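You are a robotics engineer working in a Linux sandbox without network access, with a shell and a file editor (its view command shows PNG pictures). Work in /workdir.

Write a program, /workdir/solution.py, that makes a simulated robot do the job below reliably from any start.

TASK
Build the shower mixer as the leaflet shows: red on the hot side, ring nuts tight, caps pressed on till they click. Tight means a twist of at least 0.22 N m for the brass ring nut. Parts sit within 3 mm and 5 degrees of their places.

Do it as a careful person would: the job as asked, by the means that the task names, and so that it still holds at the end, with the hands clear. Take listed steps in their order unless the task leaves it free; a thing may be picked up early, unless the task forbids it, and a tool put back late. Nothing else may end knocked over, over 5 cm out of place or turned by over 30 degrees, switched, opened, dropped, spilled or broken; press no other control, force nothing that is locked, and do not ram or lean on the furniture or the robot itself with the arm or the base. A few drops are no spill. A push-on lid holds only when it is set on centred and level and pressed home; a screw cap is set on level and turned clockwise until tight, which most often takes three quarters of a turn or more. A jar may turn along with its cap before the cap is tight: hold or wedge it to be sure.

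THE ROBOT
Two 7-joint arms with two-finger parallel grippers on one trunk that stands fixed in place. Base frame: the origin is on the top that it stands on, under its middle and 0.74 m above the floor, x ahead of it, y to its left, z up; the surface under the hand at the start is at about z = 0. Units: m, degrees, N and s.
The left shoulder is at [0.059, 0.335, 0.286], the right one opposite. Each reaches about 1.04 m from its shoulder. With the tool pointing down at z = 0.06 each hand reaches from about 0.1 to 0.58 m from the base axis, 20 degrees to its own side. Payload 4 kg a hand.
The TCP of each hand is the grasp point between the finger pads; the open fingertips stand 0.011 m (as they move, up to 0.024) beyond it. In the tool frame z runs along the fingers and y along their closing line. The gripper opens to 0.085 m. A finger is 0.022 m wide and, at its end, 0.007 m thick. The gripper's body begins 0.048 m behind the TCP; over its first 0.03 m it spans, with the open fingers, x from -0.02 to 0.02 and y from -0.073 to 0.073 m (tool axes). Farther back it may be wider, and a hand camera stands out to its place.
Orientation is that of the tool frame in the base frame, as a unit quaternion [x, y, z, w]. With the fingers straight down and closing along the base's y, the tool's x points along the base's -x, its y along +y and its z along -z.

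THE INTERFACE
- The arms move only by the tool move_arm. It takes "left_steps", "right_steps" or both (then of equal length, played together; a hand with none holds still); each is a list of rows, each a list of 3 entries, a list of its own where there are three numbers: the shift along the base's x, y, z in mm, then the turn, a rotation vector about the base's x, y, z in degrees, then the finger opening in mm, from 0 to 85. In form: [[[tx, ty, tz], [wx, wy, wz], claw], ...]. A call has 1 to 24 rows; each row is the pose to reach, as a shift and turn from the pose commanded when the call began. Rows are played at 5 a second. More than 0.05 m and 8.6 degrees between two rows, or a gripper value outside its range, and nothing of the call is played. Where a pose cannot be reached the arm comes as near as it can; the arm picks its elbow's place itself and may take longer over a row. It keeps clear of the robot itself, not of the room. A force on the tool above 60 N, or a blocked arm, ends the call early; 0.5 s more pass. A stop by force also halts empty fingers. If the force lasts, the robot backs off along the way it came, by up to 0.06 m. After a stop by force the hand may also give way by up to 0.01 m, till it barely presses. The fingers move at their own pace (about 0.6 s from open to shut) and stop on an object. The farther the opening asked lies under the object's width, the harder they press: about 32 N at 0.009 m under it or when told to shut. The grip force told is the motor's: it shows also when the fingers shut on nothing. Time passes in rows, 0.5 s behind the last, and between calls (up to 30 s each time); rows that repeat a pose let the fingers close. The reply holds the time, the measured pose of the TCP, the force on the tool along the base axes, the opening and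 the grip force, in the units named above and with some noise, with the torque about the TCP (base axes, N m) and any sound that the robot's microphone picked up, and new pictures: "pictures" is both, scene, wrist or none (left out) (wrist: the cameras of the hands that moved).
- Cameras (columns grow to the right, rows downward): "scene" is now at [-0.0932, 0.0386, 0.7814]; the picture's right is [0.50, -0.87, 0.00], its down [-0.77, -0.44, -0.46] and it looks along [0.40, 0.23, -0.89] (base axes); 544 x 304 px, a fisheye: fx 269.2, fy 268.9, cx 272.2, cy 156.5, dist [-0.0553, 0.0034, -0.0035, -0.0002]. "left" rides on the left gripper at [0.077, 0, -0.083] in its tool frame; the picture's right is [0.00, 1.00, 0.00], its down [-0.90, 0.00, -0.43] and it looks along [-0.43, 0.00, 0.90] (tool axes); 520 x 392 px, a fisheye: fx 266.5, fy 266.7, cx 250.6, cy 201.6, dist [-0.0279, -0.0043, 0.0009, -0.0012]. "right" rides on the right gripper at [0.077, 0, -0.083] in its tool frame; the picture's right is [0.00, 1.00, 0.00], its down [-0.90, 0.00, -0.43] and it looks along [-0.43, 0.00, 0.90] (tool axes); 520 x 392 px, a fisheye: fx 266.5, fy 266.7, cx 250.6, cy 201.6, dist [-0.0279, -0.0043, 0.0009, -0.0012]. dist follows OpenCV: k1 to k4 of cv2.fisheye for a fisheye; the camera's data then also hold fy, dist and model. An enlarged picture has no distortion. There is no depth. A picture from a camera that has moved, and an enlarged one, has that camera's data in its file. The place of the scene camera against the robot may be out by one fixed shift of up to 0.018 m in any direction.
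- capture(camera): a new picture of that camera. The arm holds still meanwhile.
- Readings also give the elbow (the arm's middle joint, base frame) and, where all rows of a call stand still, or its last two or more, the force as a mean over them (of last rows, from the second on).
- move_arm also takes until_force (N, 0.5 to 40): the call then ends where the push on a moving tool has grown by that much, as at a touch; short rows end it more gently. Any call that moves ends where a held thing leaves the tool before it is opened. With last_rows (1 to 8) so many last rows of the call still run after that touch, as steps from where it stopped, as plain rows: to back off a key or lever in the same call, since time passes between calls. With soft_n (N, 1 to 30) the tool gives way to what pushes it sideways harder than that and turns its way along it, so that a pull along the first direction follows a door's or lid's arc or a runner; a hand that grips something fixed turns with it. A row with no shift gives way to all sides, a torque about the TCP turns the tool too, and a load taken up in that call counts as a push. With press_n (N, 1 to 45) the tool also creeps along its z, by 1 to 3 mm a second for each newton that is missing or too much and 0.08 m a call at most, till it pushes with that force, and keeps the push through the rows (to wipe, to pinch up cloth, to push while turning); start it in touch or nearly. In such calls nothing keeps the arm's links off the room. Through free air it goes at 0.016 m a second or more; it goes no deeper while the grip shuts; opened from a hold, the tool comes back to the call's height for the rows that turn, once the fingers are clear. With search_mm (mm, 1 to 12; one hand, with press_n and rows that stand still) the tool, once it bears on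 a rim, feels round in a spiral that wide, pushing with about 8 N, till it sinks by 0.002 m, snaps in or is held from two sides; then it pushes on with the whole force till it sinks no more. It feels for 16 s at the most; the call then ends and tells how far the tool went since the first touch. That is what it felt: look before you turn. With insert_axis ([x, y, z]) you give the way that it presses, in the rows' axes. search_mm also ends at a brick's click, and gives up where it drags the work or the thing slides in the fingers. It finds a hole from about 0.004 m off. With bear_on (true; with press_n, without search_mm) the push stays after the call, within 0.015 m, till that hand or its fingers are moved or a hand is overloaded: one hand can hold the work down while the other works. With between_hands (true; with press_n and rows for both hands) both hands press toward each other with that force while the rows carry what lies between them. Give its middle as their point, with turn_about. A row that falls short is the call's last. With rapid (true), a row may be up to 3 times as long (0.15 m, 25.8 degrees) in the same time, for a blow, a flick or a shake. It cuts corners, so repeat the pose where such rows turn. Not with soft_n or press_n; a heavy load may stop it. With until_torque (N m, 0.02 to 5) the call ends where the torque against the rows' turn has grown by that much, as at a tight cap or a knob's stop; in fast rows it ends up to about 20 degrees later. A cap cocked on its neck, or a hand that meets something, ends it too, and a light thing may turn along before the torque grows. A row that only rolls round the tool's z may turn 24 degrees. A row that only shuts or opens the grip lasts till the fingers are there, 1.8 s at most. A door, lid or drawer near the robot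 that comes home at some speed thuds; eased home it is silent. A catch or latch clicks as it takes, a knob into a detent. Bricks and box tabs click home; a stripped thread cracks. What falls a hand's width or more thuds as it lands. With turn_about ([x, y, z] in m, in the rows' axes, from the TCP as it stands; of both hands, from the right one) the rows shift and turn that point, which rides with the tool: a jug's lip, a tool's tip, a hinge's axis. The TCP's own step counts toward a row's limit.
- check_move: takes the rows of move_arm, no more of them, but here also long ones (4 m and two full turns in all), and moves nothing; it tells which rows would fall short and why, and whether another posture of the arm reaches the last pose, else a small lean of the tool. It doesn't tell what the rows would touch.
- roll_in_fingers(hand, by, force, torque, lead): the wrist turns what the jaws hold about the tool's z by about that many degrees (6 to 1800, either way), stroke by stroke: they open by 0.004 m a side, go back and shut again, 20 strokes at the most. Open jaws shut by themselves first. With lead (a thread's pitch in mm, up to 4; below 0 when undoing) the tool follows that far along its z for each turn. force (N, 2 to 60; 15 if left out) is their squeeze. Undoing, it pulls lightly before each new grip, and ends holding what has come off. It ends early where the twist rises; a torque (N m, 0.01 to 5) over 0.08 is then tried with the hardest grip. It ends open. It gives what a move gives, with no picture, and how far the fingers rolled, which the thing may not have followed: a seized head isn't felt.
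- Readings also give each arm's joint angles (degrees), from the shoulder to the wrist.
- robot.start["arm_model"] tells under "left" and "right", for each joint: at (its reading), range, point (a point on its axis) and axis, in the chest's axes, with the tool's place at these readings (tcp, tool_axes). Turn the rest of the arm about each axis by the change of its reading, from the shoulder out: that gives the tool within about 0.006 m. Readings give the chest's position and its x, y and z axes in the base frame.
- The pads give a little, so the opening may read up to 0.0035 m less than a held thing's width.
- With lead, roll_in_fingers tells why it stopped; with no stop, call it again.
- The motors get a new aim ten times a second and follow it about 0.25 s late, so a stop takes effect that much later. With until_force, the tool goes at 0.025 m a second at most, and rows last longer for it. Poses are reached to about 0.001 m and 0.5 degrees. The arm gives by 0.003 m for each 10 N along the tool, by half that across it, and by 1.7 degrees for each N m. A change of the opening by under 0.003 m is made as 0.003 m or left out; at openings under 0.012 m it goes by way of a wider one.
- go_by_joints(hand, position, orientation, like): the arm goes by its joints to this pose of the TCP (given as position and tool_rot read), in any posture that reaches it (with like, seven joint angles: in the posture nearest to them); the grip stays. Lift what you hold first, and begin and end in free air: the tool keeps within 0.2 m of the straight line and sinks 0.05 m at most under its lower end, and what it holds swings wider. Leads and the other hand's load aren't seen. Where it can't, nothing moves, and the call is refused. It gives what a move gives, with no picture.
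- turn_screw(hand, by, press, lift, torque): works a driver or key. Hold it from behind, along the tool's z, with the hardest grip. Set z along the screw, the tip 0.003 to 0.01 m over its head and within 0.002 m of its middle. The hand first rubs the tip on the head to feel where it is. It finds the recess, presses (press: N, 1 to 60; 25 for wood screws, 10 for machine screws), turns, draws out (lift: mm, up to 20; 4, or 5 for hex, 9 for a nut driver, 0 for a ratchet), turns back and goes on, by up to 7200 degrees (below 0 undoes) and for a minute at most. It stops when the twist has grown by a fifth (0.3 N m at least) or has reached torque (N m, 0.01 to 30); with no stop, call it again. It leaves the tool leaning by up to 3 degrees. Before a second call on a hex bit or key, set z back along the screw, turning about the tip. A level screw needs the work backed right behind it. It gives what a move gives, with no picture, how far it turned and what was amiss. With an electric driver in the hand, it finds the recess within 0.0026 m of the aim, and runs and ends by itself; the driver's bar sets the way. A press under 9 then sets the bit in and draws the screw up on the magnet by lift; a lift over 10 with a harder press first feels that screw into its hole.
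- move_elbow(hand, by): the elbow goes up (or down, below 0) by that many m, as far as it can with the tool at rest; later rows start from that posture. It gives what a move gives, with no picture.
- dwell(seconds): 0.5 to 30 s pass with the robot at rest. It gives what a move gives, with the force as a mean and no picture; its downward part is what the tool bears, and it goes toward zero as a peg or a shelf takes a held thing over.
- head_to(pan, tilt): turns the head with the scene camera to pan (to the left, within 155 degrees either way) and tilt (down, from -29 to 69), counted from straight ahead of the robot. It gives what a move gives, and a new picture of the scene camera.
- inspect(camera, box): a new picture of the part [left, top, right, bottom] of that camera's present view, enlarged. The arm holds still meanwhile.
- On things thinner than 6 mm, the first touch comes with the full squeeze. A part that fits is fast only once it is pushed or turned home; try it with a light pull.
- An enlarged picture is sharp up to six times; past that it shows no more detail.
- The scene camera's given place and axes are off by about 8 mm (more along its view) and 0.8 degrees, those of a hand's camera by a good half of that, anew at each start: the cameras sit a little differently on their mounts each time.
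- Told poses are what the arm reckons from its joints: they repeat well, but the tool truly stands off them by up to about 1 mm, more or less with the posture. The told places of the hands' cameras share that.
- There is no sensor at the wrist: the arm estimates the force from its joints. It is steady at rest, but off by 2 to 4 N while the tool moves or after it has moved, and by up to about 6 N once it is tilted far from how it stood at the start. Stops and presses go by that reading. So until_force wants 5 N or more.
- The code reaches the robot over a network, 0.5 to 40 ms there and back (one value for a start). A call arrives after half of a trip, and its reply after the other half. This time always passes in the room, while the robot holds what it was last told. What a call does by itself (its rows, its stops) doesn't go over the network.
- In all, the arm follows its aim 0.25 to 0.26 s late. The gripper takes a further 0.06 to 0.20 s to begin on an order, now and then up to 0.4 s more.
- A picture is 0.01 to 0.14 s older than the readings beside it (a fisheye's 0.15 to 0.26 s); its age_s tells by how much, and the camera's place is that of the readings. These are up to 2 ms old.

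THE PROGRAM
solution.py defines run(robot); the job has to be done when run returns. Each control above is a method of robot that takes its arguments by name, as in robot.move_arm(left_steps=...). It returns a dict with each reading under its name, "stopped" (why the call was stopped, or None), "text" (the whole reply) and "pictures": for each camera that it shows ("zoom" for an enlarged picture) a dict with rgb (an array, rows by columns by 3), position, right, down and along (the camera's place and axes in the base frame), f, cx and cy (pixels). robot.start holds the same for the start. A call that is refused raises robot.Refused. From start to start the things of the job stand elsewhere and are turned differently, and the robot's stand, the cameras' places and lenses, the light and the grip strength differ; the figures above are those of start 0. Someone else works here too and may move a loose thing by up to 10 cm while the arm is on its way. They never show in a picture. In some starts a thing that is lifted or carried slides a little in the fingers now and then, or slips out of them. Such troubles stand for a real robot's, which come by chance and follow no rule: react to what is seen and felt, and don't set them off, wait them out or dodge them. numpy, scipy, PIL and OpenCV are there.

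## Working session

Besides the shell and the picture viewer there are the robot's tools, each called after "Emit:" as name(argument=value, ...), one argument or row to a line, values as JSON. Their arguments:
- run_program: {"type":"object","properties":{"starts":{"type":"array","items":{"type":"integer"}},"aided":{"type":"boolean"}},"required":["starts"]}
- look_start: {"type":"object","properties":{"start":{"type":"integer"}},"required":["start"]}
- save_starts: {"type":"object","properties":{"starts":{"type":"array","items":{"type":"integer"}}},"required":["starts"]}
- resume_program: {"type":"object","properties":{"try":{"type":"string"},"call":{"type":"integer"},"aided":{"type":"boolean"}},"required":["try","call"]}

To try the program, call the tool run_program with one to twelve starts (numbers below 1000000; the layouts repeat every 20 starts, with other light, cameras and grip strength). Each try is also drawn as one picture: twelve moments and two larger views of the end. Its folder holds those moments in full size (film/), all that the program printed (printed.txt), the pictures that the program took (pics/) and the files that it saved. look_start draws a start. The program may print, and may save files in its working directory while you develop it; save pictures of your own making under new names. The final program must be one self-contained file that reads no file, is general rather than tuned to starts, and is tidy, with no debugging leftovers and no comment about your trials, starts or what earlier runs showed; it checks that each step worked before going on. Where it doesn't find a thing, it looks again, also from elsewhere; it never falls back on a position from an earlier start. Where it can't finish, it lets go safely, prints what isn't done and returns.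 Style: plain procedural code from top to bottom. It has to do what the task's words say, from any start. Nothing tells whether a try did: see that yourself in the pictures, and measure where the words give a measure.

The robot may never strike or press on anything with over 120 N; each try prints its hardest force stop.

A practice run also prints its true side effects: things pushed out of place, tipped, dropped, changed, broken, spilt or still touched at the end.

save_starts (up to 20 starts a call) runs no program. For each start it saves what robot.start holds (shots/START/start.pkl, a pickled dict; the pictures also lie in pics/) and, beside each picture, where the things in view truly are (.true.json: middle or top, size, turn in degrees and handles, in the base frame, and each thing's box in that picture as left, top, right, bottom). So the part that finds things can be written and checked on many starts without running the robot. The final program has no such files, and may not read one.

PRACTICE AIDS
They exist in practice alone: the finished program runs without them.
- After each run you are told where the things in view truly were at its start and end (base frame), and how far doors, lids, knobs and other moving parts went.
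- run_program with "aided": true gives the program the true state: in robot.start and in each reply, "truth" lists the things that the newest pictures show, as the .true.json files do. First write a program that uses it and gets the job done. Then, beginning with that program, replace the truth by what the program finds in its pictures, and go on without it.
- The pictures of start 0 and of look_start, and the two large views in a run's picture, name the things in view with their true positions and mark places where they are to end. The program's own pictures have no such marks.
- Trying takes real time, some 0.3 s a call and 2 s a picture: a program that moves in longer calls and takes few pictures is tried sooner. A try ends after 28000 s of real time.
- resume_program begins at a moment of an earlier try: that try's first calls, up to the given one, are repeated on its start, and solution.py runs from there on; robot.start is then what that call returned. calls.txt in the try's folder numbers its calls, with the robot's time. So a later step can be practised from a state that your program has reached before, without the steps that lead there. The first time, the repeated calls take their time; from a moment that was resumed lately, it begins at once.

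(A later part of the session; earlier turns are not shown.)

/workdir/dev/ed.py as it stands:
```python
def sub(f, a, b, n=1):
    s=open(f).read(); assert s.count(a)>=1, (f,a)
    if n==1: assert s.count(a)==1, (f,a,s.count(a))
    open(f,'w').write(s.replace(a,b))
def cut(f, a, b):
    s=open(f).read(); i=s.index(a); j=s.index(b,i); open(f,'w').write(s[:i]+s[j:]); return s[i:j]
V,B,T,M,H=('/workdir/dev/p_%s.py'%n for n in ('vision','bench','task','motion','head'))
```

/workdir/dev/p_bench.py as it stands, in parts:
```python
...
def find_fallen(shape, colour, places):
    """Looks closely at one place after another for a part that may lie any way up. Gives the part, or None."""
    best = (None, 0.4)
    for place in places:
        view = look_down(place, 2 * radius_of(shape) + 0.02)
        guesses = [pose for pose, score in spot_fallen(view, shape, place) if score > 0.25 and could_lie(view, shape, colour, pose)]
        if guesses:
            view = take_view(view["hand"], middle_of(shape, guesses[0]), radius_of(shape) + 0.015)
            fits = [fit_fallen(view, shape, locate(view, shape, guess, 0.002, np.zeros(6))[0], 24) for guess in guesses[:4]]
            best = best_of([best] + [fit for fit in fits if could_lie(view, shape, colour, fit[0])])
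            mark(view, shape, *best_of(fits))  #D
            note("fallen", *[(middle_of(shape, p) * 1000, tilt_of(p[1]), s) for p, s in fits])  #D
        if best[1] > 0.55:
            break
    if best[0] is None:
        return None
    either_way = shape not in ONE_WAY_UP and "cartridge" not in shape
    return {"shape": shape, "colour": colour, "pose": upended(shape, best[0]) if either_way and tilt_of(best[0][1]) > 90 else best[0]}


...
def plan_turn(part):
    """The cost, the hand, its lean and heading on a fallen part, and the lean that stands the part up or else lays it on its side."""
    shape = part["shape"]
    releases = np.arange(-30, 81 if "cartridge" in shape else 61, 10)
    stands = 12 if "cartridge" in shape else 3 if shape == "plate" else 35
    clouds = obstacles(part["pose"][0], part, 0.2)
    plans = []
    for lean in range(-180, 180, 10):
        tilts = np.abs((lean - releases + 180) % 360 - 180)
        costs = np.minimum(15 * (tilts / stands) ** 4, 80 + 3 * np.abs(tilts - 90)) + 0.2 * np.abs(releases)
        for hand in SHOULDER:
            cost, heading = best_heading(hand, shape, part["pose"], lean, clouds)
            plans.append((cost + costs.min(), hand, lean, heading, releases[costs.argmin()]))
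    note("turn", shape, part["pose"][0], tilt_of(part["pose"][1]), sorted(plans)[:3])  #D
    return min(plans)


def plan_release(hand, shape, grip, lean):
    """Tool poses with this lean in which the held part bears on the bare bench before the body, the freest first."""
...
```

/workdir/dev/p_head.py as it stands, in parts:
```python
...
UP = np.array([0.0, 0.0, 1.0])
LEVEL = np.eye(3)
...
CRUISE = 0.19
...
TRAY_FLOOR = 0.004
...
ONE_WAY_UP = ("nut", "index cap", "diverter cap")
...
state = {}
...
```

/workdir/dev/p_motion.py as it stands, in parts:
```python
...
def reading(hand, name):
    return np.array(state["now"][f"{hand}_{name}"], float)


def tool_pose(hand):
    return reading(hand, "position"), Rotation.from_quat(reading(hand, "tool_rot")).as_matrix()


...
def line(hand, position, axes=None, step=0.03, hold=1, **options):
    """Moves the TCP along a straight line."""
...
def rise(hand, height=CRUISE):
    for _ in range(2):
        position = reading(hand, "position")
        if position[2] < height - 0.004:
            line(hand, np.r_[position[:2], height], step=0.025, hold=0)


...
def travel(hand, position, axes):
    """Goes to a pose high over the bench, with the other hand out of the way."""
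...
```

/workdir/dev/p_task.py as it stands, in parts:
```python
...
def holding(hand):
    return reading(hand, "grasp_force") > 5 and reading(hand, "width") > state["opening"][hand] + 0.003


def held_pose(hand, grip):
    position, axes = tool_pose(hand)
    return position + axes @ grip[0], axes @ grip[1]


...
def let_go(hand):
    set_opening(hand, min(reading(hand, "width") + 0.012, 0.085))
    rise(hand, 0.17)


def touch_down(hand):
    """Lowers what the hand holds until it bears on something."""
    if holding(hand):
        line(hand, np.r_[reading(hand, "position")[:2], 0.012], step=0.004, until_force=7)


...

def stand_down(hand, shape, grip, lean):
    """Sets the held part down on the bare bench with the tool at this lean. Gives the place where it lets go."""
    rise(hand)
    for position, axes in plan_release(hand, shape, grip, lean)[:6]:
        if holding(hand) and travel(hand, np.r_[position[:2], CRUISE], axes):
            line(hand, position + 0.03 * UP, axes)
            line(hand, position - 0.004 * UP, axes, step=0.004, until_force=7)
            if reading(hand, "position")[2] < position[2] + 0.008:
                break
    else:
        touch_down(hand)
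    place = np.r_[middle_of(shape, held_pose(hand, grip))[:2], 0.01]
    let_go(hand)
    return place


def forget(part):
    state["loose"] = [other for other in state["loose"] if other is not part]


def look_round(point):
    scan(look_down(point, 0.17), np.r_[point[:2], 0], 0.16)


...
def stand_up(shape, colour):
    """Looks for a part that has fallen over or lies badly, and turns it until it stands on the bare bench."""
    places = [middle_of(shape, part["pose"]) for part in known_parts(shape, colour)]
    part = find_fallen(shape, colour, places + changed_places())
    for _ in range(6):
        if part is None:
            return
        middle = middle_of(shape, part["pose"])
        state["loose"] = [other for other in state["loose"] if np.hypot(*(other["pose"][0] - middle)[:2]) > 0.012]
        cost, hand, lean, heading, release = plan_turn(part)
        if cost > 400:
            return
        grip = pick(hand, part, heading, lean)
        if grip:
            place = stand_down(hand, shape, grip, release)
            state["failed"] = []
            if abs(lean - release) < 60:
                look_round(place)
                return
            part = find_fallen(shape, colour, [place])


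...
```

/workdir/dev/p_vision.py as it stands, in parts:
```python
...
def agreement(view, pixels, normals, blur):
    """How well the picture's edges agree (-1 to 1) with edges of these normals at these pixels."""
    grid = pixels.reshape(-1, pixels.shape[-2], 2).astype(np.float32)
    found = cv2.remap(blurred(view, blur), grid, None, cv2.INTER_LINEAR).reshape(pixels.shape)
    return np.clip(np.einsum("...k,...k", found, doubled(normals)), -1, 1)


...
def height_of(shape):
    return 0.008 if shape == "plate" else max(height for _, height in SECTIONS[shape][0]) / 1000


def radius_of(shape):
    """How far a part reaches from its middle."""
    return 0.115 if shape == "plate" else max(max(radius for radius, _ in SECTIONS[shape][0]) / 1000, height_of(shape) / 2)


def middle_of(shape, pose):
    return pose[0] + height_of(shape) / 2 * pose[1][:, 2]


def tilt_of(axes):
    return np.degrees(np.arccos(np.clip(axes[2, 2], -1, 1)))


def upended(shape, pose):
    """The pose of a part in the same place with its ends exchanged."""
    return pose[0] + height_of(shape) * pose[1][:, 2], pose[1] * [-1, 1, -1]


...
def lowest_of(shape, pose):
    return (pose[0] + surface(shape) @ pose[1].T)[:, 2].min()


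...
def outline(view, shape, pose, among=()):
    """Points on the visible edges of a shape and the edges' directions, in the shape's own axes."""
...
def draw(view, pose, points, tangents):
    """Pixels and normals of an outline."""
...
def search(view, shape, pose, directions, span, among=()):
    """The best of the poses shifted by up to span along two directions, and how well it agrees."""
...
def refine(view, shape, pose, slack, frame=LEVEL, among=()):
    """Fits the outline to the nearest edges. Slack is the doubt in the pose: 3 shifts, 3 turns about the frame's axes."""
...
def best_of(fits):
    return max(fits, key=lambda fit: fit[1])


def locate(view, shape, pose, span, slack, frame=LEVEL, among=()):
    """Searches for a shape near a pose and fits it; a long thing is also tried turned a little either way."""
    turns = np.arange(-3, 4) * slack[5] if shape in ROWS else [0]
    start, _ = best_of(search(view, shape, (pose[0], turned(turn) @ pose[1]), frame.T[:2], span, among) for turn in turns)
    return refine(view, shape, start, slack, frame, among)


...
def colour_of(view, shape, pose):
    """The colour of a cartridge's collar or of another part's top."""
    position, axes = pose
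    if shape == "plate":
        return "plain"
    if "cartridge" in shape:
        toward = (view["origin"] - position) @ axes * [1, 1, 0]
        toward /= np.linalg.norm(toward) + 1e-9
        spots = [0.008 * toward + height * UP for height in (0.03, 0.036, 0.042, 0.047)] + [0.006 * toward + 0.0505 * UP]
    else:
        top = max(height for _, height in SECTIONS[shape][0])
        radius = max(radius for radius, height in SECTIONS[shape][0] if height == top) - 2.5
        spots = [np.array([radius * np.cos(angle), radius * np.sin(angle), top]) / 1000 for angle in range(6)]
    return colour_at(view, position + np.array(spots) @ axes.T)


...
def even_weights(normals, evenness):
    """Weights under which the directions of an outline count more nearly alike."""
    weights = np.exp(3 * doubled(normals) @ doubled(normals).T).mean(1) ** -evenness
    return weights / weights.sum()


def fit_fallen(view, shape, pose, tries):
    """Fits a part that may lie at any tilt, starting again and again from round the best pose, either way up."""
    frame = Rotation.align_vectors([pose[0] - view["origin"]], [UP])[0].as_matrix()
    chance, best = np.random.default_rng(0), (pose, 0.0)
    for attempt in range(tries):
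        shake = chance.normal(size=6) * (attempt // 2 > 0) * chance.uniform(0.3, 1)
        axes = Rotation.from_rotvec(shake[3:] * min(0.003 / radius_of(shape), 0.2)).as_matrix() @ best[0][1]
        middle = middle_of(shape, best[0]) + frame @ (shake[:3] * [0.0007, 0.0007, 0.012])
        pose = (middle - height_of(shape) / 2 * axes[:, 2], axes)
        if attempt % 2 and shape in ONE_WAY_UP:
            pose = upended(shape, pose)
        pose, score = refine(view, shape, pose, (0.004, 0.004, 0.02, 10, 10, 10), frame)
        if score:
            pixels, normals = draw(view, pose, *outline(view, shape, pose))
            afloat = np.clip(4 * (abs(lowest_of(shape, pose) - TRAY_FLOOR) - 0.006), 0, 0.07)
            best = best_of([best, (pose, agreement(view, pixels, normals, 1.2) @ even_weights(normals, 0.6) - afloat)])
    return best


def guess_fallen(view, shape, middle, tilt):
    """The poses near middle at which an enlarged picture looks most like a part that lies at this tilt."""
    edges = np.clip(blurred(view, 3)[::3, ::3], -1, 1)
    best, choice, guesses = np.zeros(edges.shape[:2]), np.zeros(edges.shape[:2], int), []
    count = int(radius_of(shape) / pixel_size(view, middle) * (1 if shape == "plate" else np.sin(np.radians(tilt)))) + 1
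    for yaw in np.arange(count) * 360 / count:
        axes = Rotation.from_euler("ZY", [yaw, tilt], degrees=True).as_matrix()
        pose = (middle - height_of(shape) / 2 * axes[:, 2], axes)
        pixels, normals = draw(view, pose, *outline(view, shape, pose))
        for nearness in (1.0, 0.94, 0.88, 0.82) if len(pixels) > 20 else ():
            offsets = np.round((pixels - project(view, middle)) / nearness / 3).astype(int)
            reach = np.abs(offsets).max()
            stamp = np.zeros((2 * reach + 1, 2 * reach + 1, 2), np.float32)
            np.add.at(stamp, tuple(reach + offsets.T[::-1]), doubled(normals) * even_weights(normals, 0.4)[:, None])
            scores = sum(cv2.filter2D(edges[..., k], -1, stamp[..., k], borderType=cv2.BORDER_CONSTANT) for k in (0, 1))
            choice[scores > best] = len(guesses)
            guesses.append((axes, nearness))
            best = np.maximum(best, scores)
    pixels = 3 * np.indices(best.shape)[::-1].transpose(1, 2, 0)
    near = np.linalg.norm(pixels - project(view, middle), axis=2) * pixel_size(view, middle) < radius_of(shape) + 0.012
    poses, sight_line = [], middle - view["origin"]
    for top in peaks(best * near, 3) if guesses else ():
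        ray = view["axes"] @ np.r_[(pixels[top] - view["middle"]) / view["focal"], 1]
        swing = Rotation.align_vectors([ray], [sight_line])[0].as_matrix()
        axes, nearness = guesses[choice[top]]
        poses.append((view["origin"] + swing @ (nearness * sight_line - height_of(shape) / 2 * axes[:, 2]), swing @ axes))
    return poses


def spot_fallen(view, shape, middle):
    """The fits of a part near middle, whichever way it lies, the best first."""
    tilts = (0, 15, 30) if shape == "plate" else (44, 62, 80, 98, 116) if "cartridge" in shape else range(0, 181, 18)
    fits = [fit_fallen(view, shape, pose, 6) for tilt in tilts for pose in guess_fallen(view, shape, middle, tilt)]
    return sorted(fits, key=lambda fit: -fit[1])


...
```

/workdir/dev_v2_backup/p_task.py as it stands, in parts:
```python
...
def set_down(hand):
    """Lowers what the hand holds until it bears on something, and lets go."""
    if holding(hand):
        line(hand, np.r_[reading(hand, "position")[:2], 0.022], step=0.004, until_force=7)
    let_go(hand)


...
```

```bash
cd /workdir; python3 - <<'E'
import re,glob,numpy as np
D=[]
for f in glob.glob('runs/02[6-9]_start*/log.txt'):
    last={}
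    for l in open(f):
        m=re.match(r'\d+ (\w+) (\w) .* j\[([^]]*)\]',l)
        if m:
            q=np.array(m.group(3).split(),float)
            if m.group(1)=='go_b' and m.group(2) in last: D.append((abs(q-last[m.group(2)])[6],f[5:17],last[m.group(2)].tolist(),q.tolist()))
            last[m.group(2)]=q
D.sort(reverse=True); print(len(D),sum(d[0]>180 for d in D)); [print(d) for d in D[:3]]
E
grep -E '^(12[5-8]) ' runs/029_start2/log.txt | sed -E 's/ F\[[^]]*\] T\[[^]]*\]//' | cut -c1-140
```

```text
1358 20
(np.float64(285.0), '027_start13/', [42.0, 15.0, 35.0, 116.0, -11.0, 53.0, -151.0], [-30.0, 4.0, 3.0, 128.0, -5.0, 52.0, 134.0])
(np.float64(269.0), '027_start2/l', [-30.0, 5.0, -9.0, 127.0, -5.0, 57.0, 151.0], [56.0, 16.0, 0.0, 117.0, 26.0, 54.0, -118.0])
(np.float64(229.0), '027_start6/l', [-40.0, 5.0, 0.0, 126.0, -6.0, 51.0, 119.0], [42.0, 7.0, -2.0, 129.0, 30.0, 48.0, -110.0])
125 move l t262.1 p[324.4 311.2 190.3] hd57.4 ln-23.2 rl20.4 w16.0 g32.6 j[-1 26 2 106 -6 79 -47] e0.66  
126 go_b l t266.7 p[214.9 148.9 217.2] hd50.9 ln-0.3 rl0.1 w16.0 g32.6 j[38 -2 -10 127 -1 55 -99] e0.71  
127 go_b l t272.1 p[170.0 159.3 189.6] hd75.5 ln80.1 rl-0.5 w16.0 g32.8 j[102 56 25 103 12 97 -155] e0.52  
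128 move l t273.6 p[170.2 159.1 70.1] hd75.3 ln79.9 rl-0.3 w16.0 g31.9 j[101 72 22 98 7 88 -157] e0.41  
```

```bash
cd /workdir; python3 - <<'E'
exec(open('/workdir/dev/ed.py').read())
cut(V,'def fit_fallen(','def guess_fallen(')
sub(V,'def guess_fallen(','''def fit_fallen(view, shape, pose, tries):
    """Fits a part that may lie at any tilt, starting again and again from round the best pose. One in mid-air counts less."""
    frame = Rotation.align_vectors([pose[0] - view["origin"]], [UP])[0].as_matrix()
    chance, best = np.random.default_rng(0), (pose, 0.0)
    for attempt in range(tries):
        shake = chance.normal(size=6) * chance.uniform(0.3, 1) * (attempt > 0)
        axes = Rotation.from_rotvec(shake[3:] * min(0.003 / radius_of(shape), 0.2)).as_matrix() @ best[0][1]
        middle = middle_of(shape, best[0]) + frame @ (shake[:3] * [0.0007, 0.0007, 0.012])
        pose, score = refine(view, shape, (middle - height_of(shape) / 2 * axes[:, 2], axes), (0.004, 0.004, 0.02, 10, 10, 10), frame)
        if score:
            pixels, normals = draw(view, pose, *outline(view, shape, pose))
            afloat = np.clip(4 * (abs(lowest_of(shape, pose) - TRAY_FLOOR) - 0.006), 0, 0.07)
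            best = best_of([best, (pose, agreement(view, pixels, normals, 1.2) @ even_weights(normals, 0.6) - afloat)])
    return best


def guess_fallen(''')
sub(V,'''        spots = [np.array([radius * np.cos(angle), radius * np.sin(angle), top]) / 1000 for angle in range(6)]''','''        level = top if tilt_of(axes) < 30 else top / 2
        spots = [np.array([radius * np.cos(angle), radius * np.sin(angle), level]) / 1000 for angle in range(6)]''')
sub(V,'''    """The colour of a cartridge's collar or of another part's top."""''','''    """The colour of a cartridge's collar, or of another part as a whole."""''')
sub(V,'fit_fallen(view, shape, pose, 6)','fit_fallen(view, shape, pose, 4)')
sub(B,'''            fits = [fit_fallen(view, shape, locate(view, shape, guess, 0.002, np.zeros(6))[0], 24) for guess in guesses[:4]]
''','''            guesses = guesses[:4] + [upended(shape, guesses[0])] * (shape in ONE_WAY_UP)
            fits = [fit_fallen(view, shape, search(view, shape, guess, LEVEL[:2], 0.002)[0], 20) for guess in guesses]
''')
sub(B,'''        costs = np.minimum(15 * (tilts / stands) ** 4, 80 + 3 * np.abs(tilts - 90)) + 0.2 * np.abs(releases)
''','''        costs = np.min([15 * (tilts / stands) ** 4, 80 + 3 * np.abs(tilts - 90), 170 + 3 * (180 - tilts)], axis=0)
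        costs += 0.2 * np.abs(releases) + 2 * np.maximum(releases - 50, 0)
''')
sub(B,'''and the lean that stands the part up or else lays it on its side."""''','''and the lean at which to set the part down.

    That stands it up if one go will do; else it is laid on its side or, failing that, only brought into the open.
    """''')
cut(T,'def stand_down(','def forget(')
sub(T,'def forget(','''def set_down(hand, shape, grip, lean):
    """Brings the held part to bear on the bare bench with the tool at this lean. Tells whether it got there."""
    rise(hand)
    for position, axes in plan_release(hand, shape, grip, lean):
        if holding(hand) and travel(hand, np.r_[position[:2], CRUISE], axes):
            line(hand, position + 0.03 * UP, axes)
            line(hand, position - 0.004 * UP, axes, step=0.004, until_force=7)
            if reading(hand, "position")[2] < position[2] + 0.008:
                return True
    return False


def forget(''')
sub(T,'''        if grip:
            place = stand_down(hand, shape, grip, release)
            state["failed"] = []
            if abs(lean - release) < 60:
                look_round(place)
                return
            part = find_fallen(shape, colour, [place])
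''','''        if not grip:
            continue
        lifted_from = tool_pose(hand)
        if set_down(hand, shape, grip, release):
            state["failed"] = []
        else:
            state["failed"].append((hand, part["pose"][0], heading))
            travel(hand, np.r_[lifted_from[0][:2], CRUISE], lifted_from[1])
            touch_down(hand)
        pose = held_pose(hand, grip)
        let_go(hand)
        if tilt_of(pose[1]) < 55:
            look_round(pose[0])
            return
        part = find_fallen(shape, colour, [middle_of(shape, pose)])
''')
sub(T,'''    for _ in range(6):
        if part is None:''','''    for _ in range(8):
        if part is None:''')
E
OMP_NUM_THREADS=1 OPENBLAS_NUM_THREADS=1 python3 dev/t15.py | grep -v '^8  2'| cut -c1-90;  for k in 11 0; do python3 dev/t14.py $k > /tmp/t14_$k.txt 2>&1 & done; wait; cat /tmp/t14_{11,0}.txt | cut -c1-150
```

```text
8  6 28 l long cart t98  10s | 0.35 t97 dz2 re | 
8  6 29 l long cart t98  11s | 0.40 t98 dz-4 re | 
8  6 31 l long cart t98  16s | 0.36 t100 dz3 re | 
8  6 33 l long cart t98  16s | 0.38 t101 dz-5 re | 
8 13 29 l long cart t78  17s | 0.53 t79 dz1 re | 
8 13 30 l long cart t78  15s | 0.57 t78 dz-0 re | 
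8 13 54 l long cart t78  17s | 0.56 t78 dz-0 re | 
8 13 87 l short car t98  17s | 0.67 t97 dz-0 pl | 
8 13 91 l short car t98  18s | MISS | 0.14/t119/z86 0.14/t41/z99
8 13 88 l short car t0   20s | - | 0.28/t34/z32 0.23/t126/z108
8 13 89 l short car t0   16s | - | 0.64/t98/z16 0.63/t98/z16
8 13 90 l short car t0   13s | - | 0.25/t134/z27 0.25/t126/z16
8 13 92 l short car t0   18s | - | 0.25/t121/z42 0.21/t61/z36
8 13 93 l short car t0   17s | - | 0.25/t117/z18 0.22/t60/z37
8 13 94 l short car t0   16s | - | 0.79/t160/z23 0.25/t44/z29
7  2 40 r long cart t102 23s | 0.60 t103 dz-5 re | 
7  2 41 r diverter  t90  10s | 0.47 t89 dz-7 pl | 0.29/t88/z98
7  2 43 r index cap t90  5s | 0.58 t89 dz-10 bl | 
7  2 45 l sleeve    t90  10s | 0.47 t92 dz-6 pl | 0.32/t84/z-16 0.28/t101/z13
7  2 46 l nut       t180 18s | 0.68 t178 dz-2 br | 
7  2 53 r nut       t180 16s | 0.68 t179 dz-8 br | 
7  2 55 l short car t98  25s | 0.62 t98 dz1 pl | 
7  2 57 l long cart t90  31s | 0.56 t90 dz3 bl | 
7 14 37 r diverter  t180 11s | 0.79 t179 dz-7 pl | 
7 14 41 l long cart t98  26s | 0.63 t98 dz2 bl | 
7 14 46 r short car t77  27s | 0.64 t77 dz-2 pl | 
7 14 51 r sleeve    t90  13s | 0.62 t90 dz-1 pl | 
7 14 53 l long cart t87  26s | 0.57 t87 dz3 re | 
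11 long cart 97 [-72.  41.] l c41 P-27 R60 n81 res10 u27 | then r0/25 6s
11 short car 97 [-72.  25.] l c84 P-12 R-20 n95 res90 u7 | r c39 P-27 R60 n16 res10 u27 | then r0/21 7s
11 long cart 97 [-123.   60.] l c94 P33 R40 n79 res90 u6 | r c61 P-17 R70 n11 res10 u17 | then r0/21 6s
11 nut 180 [ 79. 138.] l c117 P-40 R50 n49 res90 u7 | r c13 P-20 R50 n3 res20 u-1 | then r15/15 10s
11 nut 90 [-119.   10.] l c8 P-38 R30 n72 res20 u0 | then l5/9 4s
11 nut 180 [-111.   52.] l c102 P-40 R50 n49 res90 u7 | r c29 P-10 R50 n3 res30 u2 | then r15/15 7s
11 plate 10 [-125.  -48.] r c2 P0 R10 n17 res0 u0 | then r0/3 1s
11 sleeve 90 [-103.  -78.] r c5 P57 R-10 n132 res20 u3 | then r0/8 6s
11 handle 90 [-117. -120.] r c18 P-10 R50 n11 res30 u6 | then r0/1 4s
11 index cap 180 [-124.  242.] l c96 P-40 R50 n71 res90 u-5 | r c35 P-10 R50 n57 res30 u-3 | then r0/21 7s
11 index cap 90 [-110.    5.] l c85 P-20 R-20 n152 res90 u1 | r c13 P-19 R50 n46 res20 u-2 | then r0/21 6s
11 diverter  180 [ -84. -205.] l c90 P-40 R50 n53 res90 u1 | r c31 P-10 R50 n55 res30 u3 | then r0/1 8s
0 long cart 97 [-73.  12.] l c18 P-37 R50 n212 res10 u27 | then l0/21 6s
0 short car 97 [-59. 117.] l c93 P-23 R-30 n83 res90 u5 | r c61 P-17 R70 n12 res10 u18 | then r0/21 7s
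0 long cart 97 [-88.  27.] l c90 P22 R30 n129 res90 u7 | r c15 P56 R-30 n107 res10 u28 | then r0/21 6s
0 nut 180 [73.  4.] r c180 P10 R10 n133 res180 u0 | r c12 P-20 R50 n3 res20 u-1 | then r15/15 12s
0 nut 90 [-37. 279.] l c20 P-10 R50 n75 res30 u2 | then r0/10 3s
0 nut 180 [-22. 279.] l c91 P-40 R50 n82 res90 u7 | r c10 P-30 R40 n19 res20 u-1 | then r15/15 10s
0 plate 10 [-116.  -48.] r c2 P0 R10 n11 res0 u0 | then r15/13 1s
0 sleeve 90 [ -12. -222.] l c15 P-19 R50 n48 res20 u-1 | then r0/12 5s
0 handle 90 [  57. -232.] r c22 P-10 R50 n11 res30 u10 | then r0/4 3s
0 index cap 180 [-69. 176.] l c96 P-40 R50 n100 res90 u-5 | r c24 P-10 R50 n56 res30 u1 | then r0/21 7s
0 index cap 90 [-43. 245.] l c8 P-40 R30 n141 res20 u-1 | then l5/24 7s
0 diverter  180 [  71. -189.] l c137 P-40 R50 n83 res90 u1 | r c34 P-10 R50 n53 res30 u7 | then r0/1 7s
```

```bash
cd /workdir && ls dev dev_v2_backup && wc -l dev/p_*.py && cat dev/build.sh && cat dev/e16.py
```

```text
dev:
an.py
blob.py
build.sh
ck.py
corr17.npy
d_log.py
e1.py
e10.py
e11.py
e12.py
e13.py
e14.py
e15.py
e16.py
e17.py
e2.py
e3.py
e4.py
e5.py
e6.py
e7.py
e8.py
e9.py
ed.py
g1.py
g2.py
g3.py
kin.py
lm.py
load.py
lv.py
mont.py
mount0.npy
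mount11.npy
mount13.npy
mount14.npy
p_bench.py
p_head.py
p_motion.py
p_task.py
p_vision.py
rec.sh
sol_v1.py
t1.py
t10.py
t11.py
t12.py
t13.py
t14.py
t15.py
t16.py
t17.py
t18.py
t19.py
t2.py
t3.py
t4.py
t5.py
t6.py
t7.py
t8.py
t9.py
vis0.py
x2.py
x5.py
xlib.py

dev_v2_backup:
an.py
blob.py
build.sh
ck.py
corr17.npy
d_log.py
e1.py
e10.py
e11.py
e12.py
e13.py
e14.py
e2.py
e3.py
e4.py
e5.py
e6.py
e7.py
e8.py
e9.py
g1.py
g2.py
g3.py
kin.py
lm.py
load.py
lv.py
mont.py
mount0.npy
mount11.npy
mount13.npy
mount14.npy
p_bench.py
p_head.py
p_motion.py
p_task.py
p_vision.py
sol_v1.py
t1.py
t2.py
t3.py
t4.py
t5.py
t6.py
t7.py
vis0.py
x2.py
x5.py
xlib.py
  318 dev/p_bench.py
   71 dev/p_head.py
  201 dev/p_motion.py
  387 dev/p_task.py
  447 dev/p_vision.py
 1424 total
#!/bin/bash
# build.sh [final | dev <extra files>]
cd /workdir/dev
if [ "$1" = final ]; then cat p_head.py p_motion.py p_vision.py p_bench.py p_task.py | grep -v '#D$' > ../solution.py
else shift; cat p_head.py p_motion.py p_vision.py p_bench.py p_task.py d_log.py "$@" > ../solution.py; fi
python3 -m py_compile ../solution.py && wc -l ../solution.py

# deliberate drops on the way to the mixer (test harness)
_offer = offer; DROPPED = set(); RNG = []
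def offer(hand, shape, socket, grip, heading, lean):
    step = len(state['built'])
    if not RNG:
        RNG.append(np.random.default_rng(int(abs(state['start']['pictures']['left']['f']) * 1e4)))
        RNG.append({int(RNG[0].choice(g)) for g in ([0, 1, 2], [3, 4, 5], [6, 7, 8, 9, 10], [11, 12, 13])})
        print('drops at', sorted(RNG[1]))
    if step in RNG[1] and step not in DROPPED:
        DROPPED.add(step); rng = RNG[0]; rise(hand)
        p, a = tool_pose(hand)
        for _ in range(100):
            q = p + rng.uniform(0.25, 0.85) * (socket_at(socket, CRUISE) - p) + [rng.uniform(-0.07, 0.02), 0, 0]
            b = a if shape == 'plate' else attitude(rng.uniform(-180, 180), rng.uniform(15, 50))
            j = posture_for(hand, (q, b))
            if j is not None and clearance(hand, j)[0] > 0: break
        travel(hand, q, b); w = state['opening'][hand]
        set_opening(hand, 0.075); set_opening(hand, w); note('DROP', shape, q)
    return _offer(hand, shape, socket, grip, heading, lean)
_find_fallen = find_fallen
def find_fallen(shape, colour, places):
    part = _find_fallen(shape, colour, places)
    T = call('capture', camera=working_hand()).get('truth') or []
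    T += call('capture', camera='scene').get('truth') or []
    key = {'long cartridge': colour + ' mixer', 'short cartridge': 'white mixer', 'index cap': colour + ' index'}.get(shape, shape.split()[0])
    T = {str(t['centre']): t for t in T if key in t['name']}.values()
    line_ = ['FOUND', shape, part and (middle_of(shape, part['pose']) * 1000).round(1), part and round(tilt_of(part['pose'][1])), 'TRUE', [(np.array(t['centre']) * 1000, t.get('tilt')) for t in T]]
    note(*line_)
    return part
```

```bash
cd /workdir && cat dev/p_head.py dev/p_motion.py
```

```text
"""Builds the shower mixer in the order of its leaflet, finding and checking every part with the hand cameras."""
import cv2
import numpy as np
from scipy.optimize import least_squares
from scipy.spatial.transform import Rotation

# ---------------------------------------------------------------- the robot (m, degrees)

UP = np.array([0.0, 0.0, 1.0])
LEVEL = np.eye(3)
SHOULDER = {"left": np.array([0.059, 0.335, 0.286]), "right": np.array([0.059, -0.335, 0.286])}
HEAD_POLE = np.array([-0.03, 0.0, 0.0])
UPPER_ARM, FOREARM, WRIST = 0.4208, 0.3143, 0.3095
JOINT_RANGE = ([-160, -100, -80, 20, -140, 12, -156], [160, 100, 80, 142.5, 140, 110, 156])
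DRAWN_IN = [-2, 0, 127, 0, 55]
CRUISE = 0.19
LEANS = range(0, 46, 5)
CAMERA_AT = np.array([0.077, 0.0, -0.083])

# ---------------------------------------------------------------- the kit (sections in mm)

# Turned parts: the corners (radius, height) that show as edges, then those that close the section.
CARTRIDGE_FOOT = [(12, 0.6), (12, 5.4), (12, 7.4), (12, 22.6), (8, 22.6), (8, 49.5), (7, 50.5), (4, 50.5)]
SECTIONS = {
    "socket": ([(12.4, -1.2), (13.6, 0), (16.3, 0), (16.9, -0.6)], [(16.9, -24), (12.4, -24)]),
    "long cartridge": (CARTRIDGE_FOOT + [(4, 79.3), (2.8, 80.5)], [(0, 80.5), (0, 0)]),
    "short cartridge": (CARTRIDGE_FOOT + [(4, 65.3), (2.8, 66.5)], [(0, 66.5), (0, 0)]),
    "nut": ([(21.2, 0.6), (20.6, 14), (8.8, 14), (8.8, 11), (17.4, 11), (17.4, 0)], []),
    "holder": ([(16.4, 0), (16.4, 8), (13.6, 8), (13.6, 0)], []),
    "hole": ([(9.4, 8), (9.4, 0)], [(28, 0), (28, 8)]),
    "sleeve": ([(15, 0.6), (15, 13.8), (14.5, 14.4), (9.6, 14.4), (8.7, 13.3), (8.7, 1.1), (9.6, 0)], []),
    "handle": ([(21, 0), (21, 22), (5.5, 22), (4.5, 21), (4.5, 1), (5.5, 0)], []),
    "index cap": ([(4.5, 0.2), (9.5, 0.4), (9.5, 11.1), (7.5, 13.1)], [(0, 13.1), (0, 8), (4.5, 8)]),
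    "diverter cap": ([(4.5, 0.2), (15, 0.6), (15, 22.3), (12.9, 24.4)], [(0, 24.4), (0, 16), (4.5, 16)]),
}
# The circles by which a part is spotted in an overview.
RINGS = {"socket": [(13.0, -0.6), (16.6, 0)], "long cartridge": [(12, 22.6), (8, 49.5), (3.6, 79.8)],
         "short cartridge": [(12, 22.6), (8, 49.5), (3.6, 65.8)], "nut": [(8.8, 14), (20.8, 14)], "hole": [(9.4, 8)],
         "sleeve": [(9.2, 14), (14.7, 14)], "handle": [(5, 21.5), (21, 22)], "index cap": [(9.5, 11.1), (7.5, 13.1)],
         "diverter cap": [(15, 22.3), (12.9, 24.4)]}
SPACING = 0.075
SOCKET_TOP = 0.058
# Things with three openings in a row, and outlines that are rectangles: length, width, height.
ROWS = {"body": "socket", "plate": "hole"}
RECTANGLES = {"plate": (0.224, 0.056, 0.008), "foot plate": (0.24, 0.1, 0.004),
              "small tray": (0.2, 0.22, 0.0), "large tray": (0.26, 0.24, 0.0)}
TRAY_FLOOR = 0.004
LEAFLET_TOP = 0.275
COLOURS = {"long cartridge": ("red", "blue"), "short cartridge": ("plain",), "nut": ("brass",), "index cap": ("red", "blue")}
# For each part (m): the width gripped, the fingertips' height over its foot, and the height of its foot
# where it first comes to rest on the mixer and where it is home.
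HANDLING = {"long cartridge": (0.016, 0.024, 0.053, 0.036), "short cartridge": (0.016, 0.024, 0.053, 0.036),
            "nut": (0.043, 0.003, 0.0528, 0.048), "plate": (0.056, -0.002, 0.0623, 0.0623),
            "sleeve": (0.03, 0.003, 0.0708, 0.0708), "handle": (0.043, 0.006, 0.0865, 0.0865),
            "index cap": (0.019, 0.0025, 0.1099, 0.1087), "diverter cap": (0.03, 0.006, 0.0879, 0.0867)}
ONE_WAY_UP = ("nut", "index cap", "diverter cap")
NUT_TORQUE, NUT_PITCH = 0.45, 1.6
HOT, MIDDLE, COLD = 1, 0, -1
LEAFLET = [("red cartridge", "long cartridge", "red", HOT), ("white cartridge", "short cartridge", "plain", MIDDLE),
           ("blue cartridge", "long cartridge", "blue", COLD), ("hot ring nut", "nut", "brass", HOT),
           ("middle ring nut", "nut", "brass", MIDDLE), ("cold ring nut", "nut", "brass", COLD),
           ("cover plate", "plate", "plain", MIDDLE), ("hot sleeve", "sleeve", "plain", HOT),
           ("cold sleeve", "sleeve", "plain", COLD), ("hot handle", "handle", "plain", HOT),
           ("cold handle", "handle", "plain", COLD), ("red index cap", "index cap", "red", HOT),
           ("blue index cap", "index cap", "blue", COLD), ("diverter cap", "diverter cap", "plain", MIDDLE)]

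state = {}


class CannotFinish(Exception):
    """The job cannot be carried on."""


# ---------------------------------------------------------------- moving

def call(control, **arguments):
    """Runs one control of the robot and keeps its readings."""
    reply = getattr(state["robot"], control)(**arguments)
    if "left_position" in reply:
        state["now"] = reply
    state["aim"].pop(arguments.get("hand"), None)
    state["clicks"] += "snap" in reply["text"] or "click" in reply["text"]
    return reply


def reading(hand, name):
    return np.array(state["now"][f"{hand}_{name}"], float)


def tool_pose(hand):
    return reading(hand, "position"), Rotation.from_quat(reading(hand, "tool_rot")).as_matrix()


def attitude(heading, lean=0.0):
    """Tool axes with the camera toward heading; a positive lean raises the camera."""
    return Rotation.from_euler("ZYX", [heading, -lean, 180], degrees=True).as_matrix()


def posture(hand, position, axes, swivel):
    """The joint angles that give this tool pose, with the elbow swivelled by so much from straight up."""
    wrist = position - WRIST * axes[:, 2] - SHOULDER[hand]
    reach = np.linalg.norm(wrist)
    elbow = np.arccos(np.clip((reach ** 2 - UPPER_ARM ** 2 - FOREARM ** 2) / (2 * UPPER_ARM * FOREARM), -1, 1))
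    lift = np.arccos(wrist[2] / reach) - np.angle(UPPER_ARM + FOREARM * np.exp(1j * elbow))
    upper = Rotation.from_rotvec(np.radians(swivel) * wrist / reach) * Rotation.from_euler("ZY", [np.arctan2(wrist[1], wrist[0]), lift])
    lower = upper * Rotation.from_euler("Y", elbow)

    def three_joints(turn, sign):
        return [np.arctan2(sign * turn[1, 2], sign * turn[0, 2]), sign * np.arccos(np.clip(turn[2, 2], -1, 1)),
                np.arctan2(sign * turn[2, 1], -sign * turn[2, 0])]

    joints = np.r_[three_joints(upper.as_matrix(), np.sign(lift)), elbow, three_joints(lower.as_matrix().T @ axes * [-1, -1, 1], 1)]
    side = np.sign(SHOULDER[hand][1])
    return np.degrees(joints) * [-side, 1, side, 1, side, 1, side]


def pose_of(hand, joints):
    """The tool pose that these joint angles give."""
    side = np.sign(SHOULDER[hand][1])
    upper = Rotation.from_euler("ZYZ", [-side * joints[0], joints[1], side * joints[2]], degrees=True)
    lower = upper * Rotation.from_euler("Y", joints[3], degrees=True)
    tool = lower * Rotation.from_euler("ZYZ", [side * joints[4], joints[5], 180 + side * joints[6]], degrees=True)
    return SHOULDER[hand] + upper.apply(UPPER_ARM * UP) + lower.apply(FOREARM * UP) + tool.apply(WRIST * UP), tool.as_matrix()


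def posture_for(hand, *poses):
    """The joint angles at the first pose, from which the arm can go on to the others; None if there are none."""
    points = np.array([position - back * axes[:, 2] for position, axes in poses for back in (0, WRIST / 2, WRIST)])
    for column, room in ((SHOULDER[hand] * [1, -1, 1], 0.195), (HEAD_POLE, 0.14)):
        if np.linalg.norm((points - column)[:, :2], axis=1).min() < room:
            return None
    for swivel in (0, 10, -10, 20, -20, 30, -30):
        postures = np.array([posture(hand, *pose, swivel) for pose in poses])
        within = (postures > JOINT_RANGE[0]) & (postures < JOINT_RANGE[1])
        if within.all() and np.ptp(postures, axis=0).max() < 70:
            return postures[0]
        if not within[:, 3].all():
            break
    return None


def turn_between(first, second):
    return Rotation.from_matrix(second @ first.T).as_rotvec(degrees=True)


def keep_aim(hand, position, axes):
    """Tells whether the hand is at this pose and, if so, notes it as the commanded one, from which rows count."""
    reached = tool_pose(hand)
    shift, turn = reached[0] - position, turn_between(axes, reached[1])
    if np.linalg.norm(shift) < 0.0015 and np.linalg.norm(turn) < 1.2:
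        state["aim"][hand] = (position + 0.3 * shift, Rotation.from_rotvec(0.3 * turn, degrees=True).as_matrix() @ axes)
    return np.linalg.norm(shift) < 0.003 and np.linalg.norm(turn) < 2


def play(hand, poses, **options):
    """Plays tool poses as rows."""
    opening = float(state["opening"][hand] * 1000)
    for first in range(0, len(poses), 24):
        position, axes = state["aim"].pop(hand, None) or tool_pose(hand)
        rows = [[((p - position) * 1000).tolist(), turn_between(axes, a).tolist(), opening]
                for p, a in poses[first:first + 24]]
        reply = call("move_arm", **{f"{hand}_steps": rows}, **options)
        if reply["stopped"] or "press_n" in options or not keep_aim(hand, *poses[first:first + 24][-1]):
            break
    return reply


def eased(count):
    steps = np.arange(1, count + 1) / count
    return 0.5 * steps + 0.25 * (1 - np.cos(np.pi * steps))


def line(hand, position, axes=None, step=0.03, hold=1, **options):
    """Moves the TCP along a straight line."""
    start, start_axes = tool_pose(hand)
    turn = np.zeros(3) if axes is None else turn_between(start_axes, axes)
    count = int(max(np.linalg.norm(position - start) / step, np.linalg.norm(turn) / 6)) + 1
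    poses = [(start + s * (position - start), Rotation.from_rotvec(s * turn, degrees=True).as_matrix() @ start_axes)
             for s in eased(count)]
    return play(hand, poses + poses[-1:] * hold, **options)


def rise(hand, height=CRUISE):
    for _ in range(2):
        position = reading(hand, "position")
        if position[2] < height - 0.004:
            line(hand, np.r_[position[:2], height], step=0.025, hold=0)


def leaflet_at(height):
    """How far ahead the room is free at this height: all behind the kit counts as taken by the leaflet."""
    return state["body"][0][0] + 0.118 + 0.5 * height


def clearance(hand, joints):
    """The hand's room before the leaflet and the height of its TCP."""
    position, axes = pose_of(hand, joints)
    points = position + np.array([[-0.115, 0, 0.03], [0.115, 0, 0.03], [0, 0, 0.05], CAMERA_AT, [0, 0, -WRIST]]) @ axes.T
    gaps = np.maximum(leaflet_at(points[:, 2]) - points[:, 0], points[:, 2] - LEAFLET_TOP) - [0.02, 0.02, 0.05, 0.05, 0.06]
    return np.array([min(gaps.min(), 0.01), min(position[2], CRUISE - 0.005)])


def route(hand, goal):
    """The postures to pass on the way to goal: straight there if that is clear, else with the arm drawn in."""
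    start = reading(hand, "joint angles")
    needed = np.minimum(clearance(hand, start), clearance(hand, goal)) - 0.003
    routes = []
    for shares in ([], [0.5], [0.75], [0.25], [1], [0], [0.25, 0.75], [0, 1]):
        stops = [start + share * (goal - start) for share in shares]
        stops = [start] + [np.r_[stop[0], DRAWN_IN, stop[6]] for stop in stops] + [goal]
        worst = min((clearance(hand, joints) - needed).min() for leg in zip(stops, stops[1:]) for joints in np.linspace(*leg, 12))
        routes.append((worst, stops[1:]))
        if worst >= 0:
            break
    return max(routes, key=lambda found: found[0])[1]


def cruise(hand, position, axes):
    """Rises and goes by the joints to a pose. Tells whether the hand got there."""
    goal = posture_for(hand, (position, axes))
    if goal is None:
        return False
    rise(hand)
    stops = route(hand, goal)
    for joints, pose in zip(stops, [pose_of(hand, stop) for stop in stops[:-1]] + [(position, axes)]):
        try:
            reply = call("go_by_joints", hand=hand, position=pose[0].tolist(), like=joints.tolist(),
                         orientation=Rotation.from_matrix(pose[1]).as_quat().tolist())
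        except state["robot"].Refused:
            return False
        if reply["stopped"]:
            return False
    return keep_aim(hand, position, axes)


def travel(hand, position, axes):
    """Goes to a pose high over the bench, with the other hand out of the way."""
    for other in SHOULDER:
        if other != hand:
            park(other)
    state["parked"].discard(hand)
    return cruise(hand, position, axes)


def park(hand):
    side = np.sign(SHOULDER[hand][1])
    if hand not in state["parked"] and cruise(hand, SHOULDER[hand] + [0.26, 0.27 * side, 0.06], attitude(20 * side)):
        state["parked"].add(hand)


def set_opening(hand, opening, rows=2):
    state["opening"][hand] = opening
    return call("move_arm", **{f"{hand}_steps": [[[0, 0, 0], [0, 0, 0], opening * 1000]] * rows})


def tip_reach(opening):
    """How far the fingertips stand beyond the TCP."""
    return float(np.interp(opening, [0, 0.016, 0.03, 0.043, 0.056, 0.085], [0.0241, 0.0244, 0.0236, 0.0222, 0.0199, 0.011]))


def hand_boxes(opening):
    """The hand as boxes (low corner, high corner) in the tool's axes; the camera's mount and the wrist come last."""
    tip, half = tip_reach(opening), opening / 2
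    boxes = []
    for side in (1, -1):
        for width, thickness, front, back in ((0.011, 0.0075, 0, 0.007), (0.011, 0.014, 0.007, 0.04), (0.015, 0.035, 0.04, 0.072)):
            corners = np.array([[-width, side * half, tip - back], [width, side * (half + thickness), tip - front]])
            boxes.append(np.sort(corners, axis=0))
    boxes.append(np.array([[-0.02, -0.073, -0.085], [0.02, 0.073, -0.048]]))
    boxes.append(np.array([[-0.06, -0.04, -0.14], [0.1, 0.04, -0.08]]))
    boxes.append(np.array([[-0.045, -0.045, -WRIST - 0.05], [0.045, 0.045, -0.14]]))
    return np.array(boxes)
```

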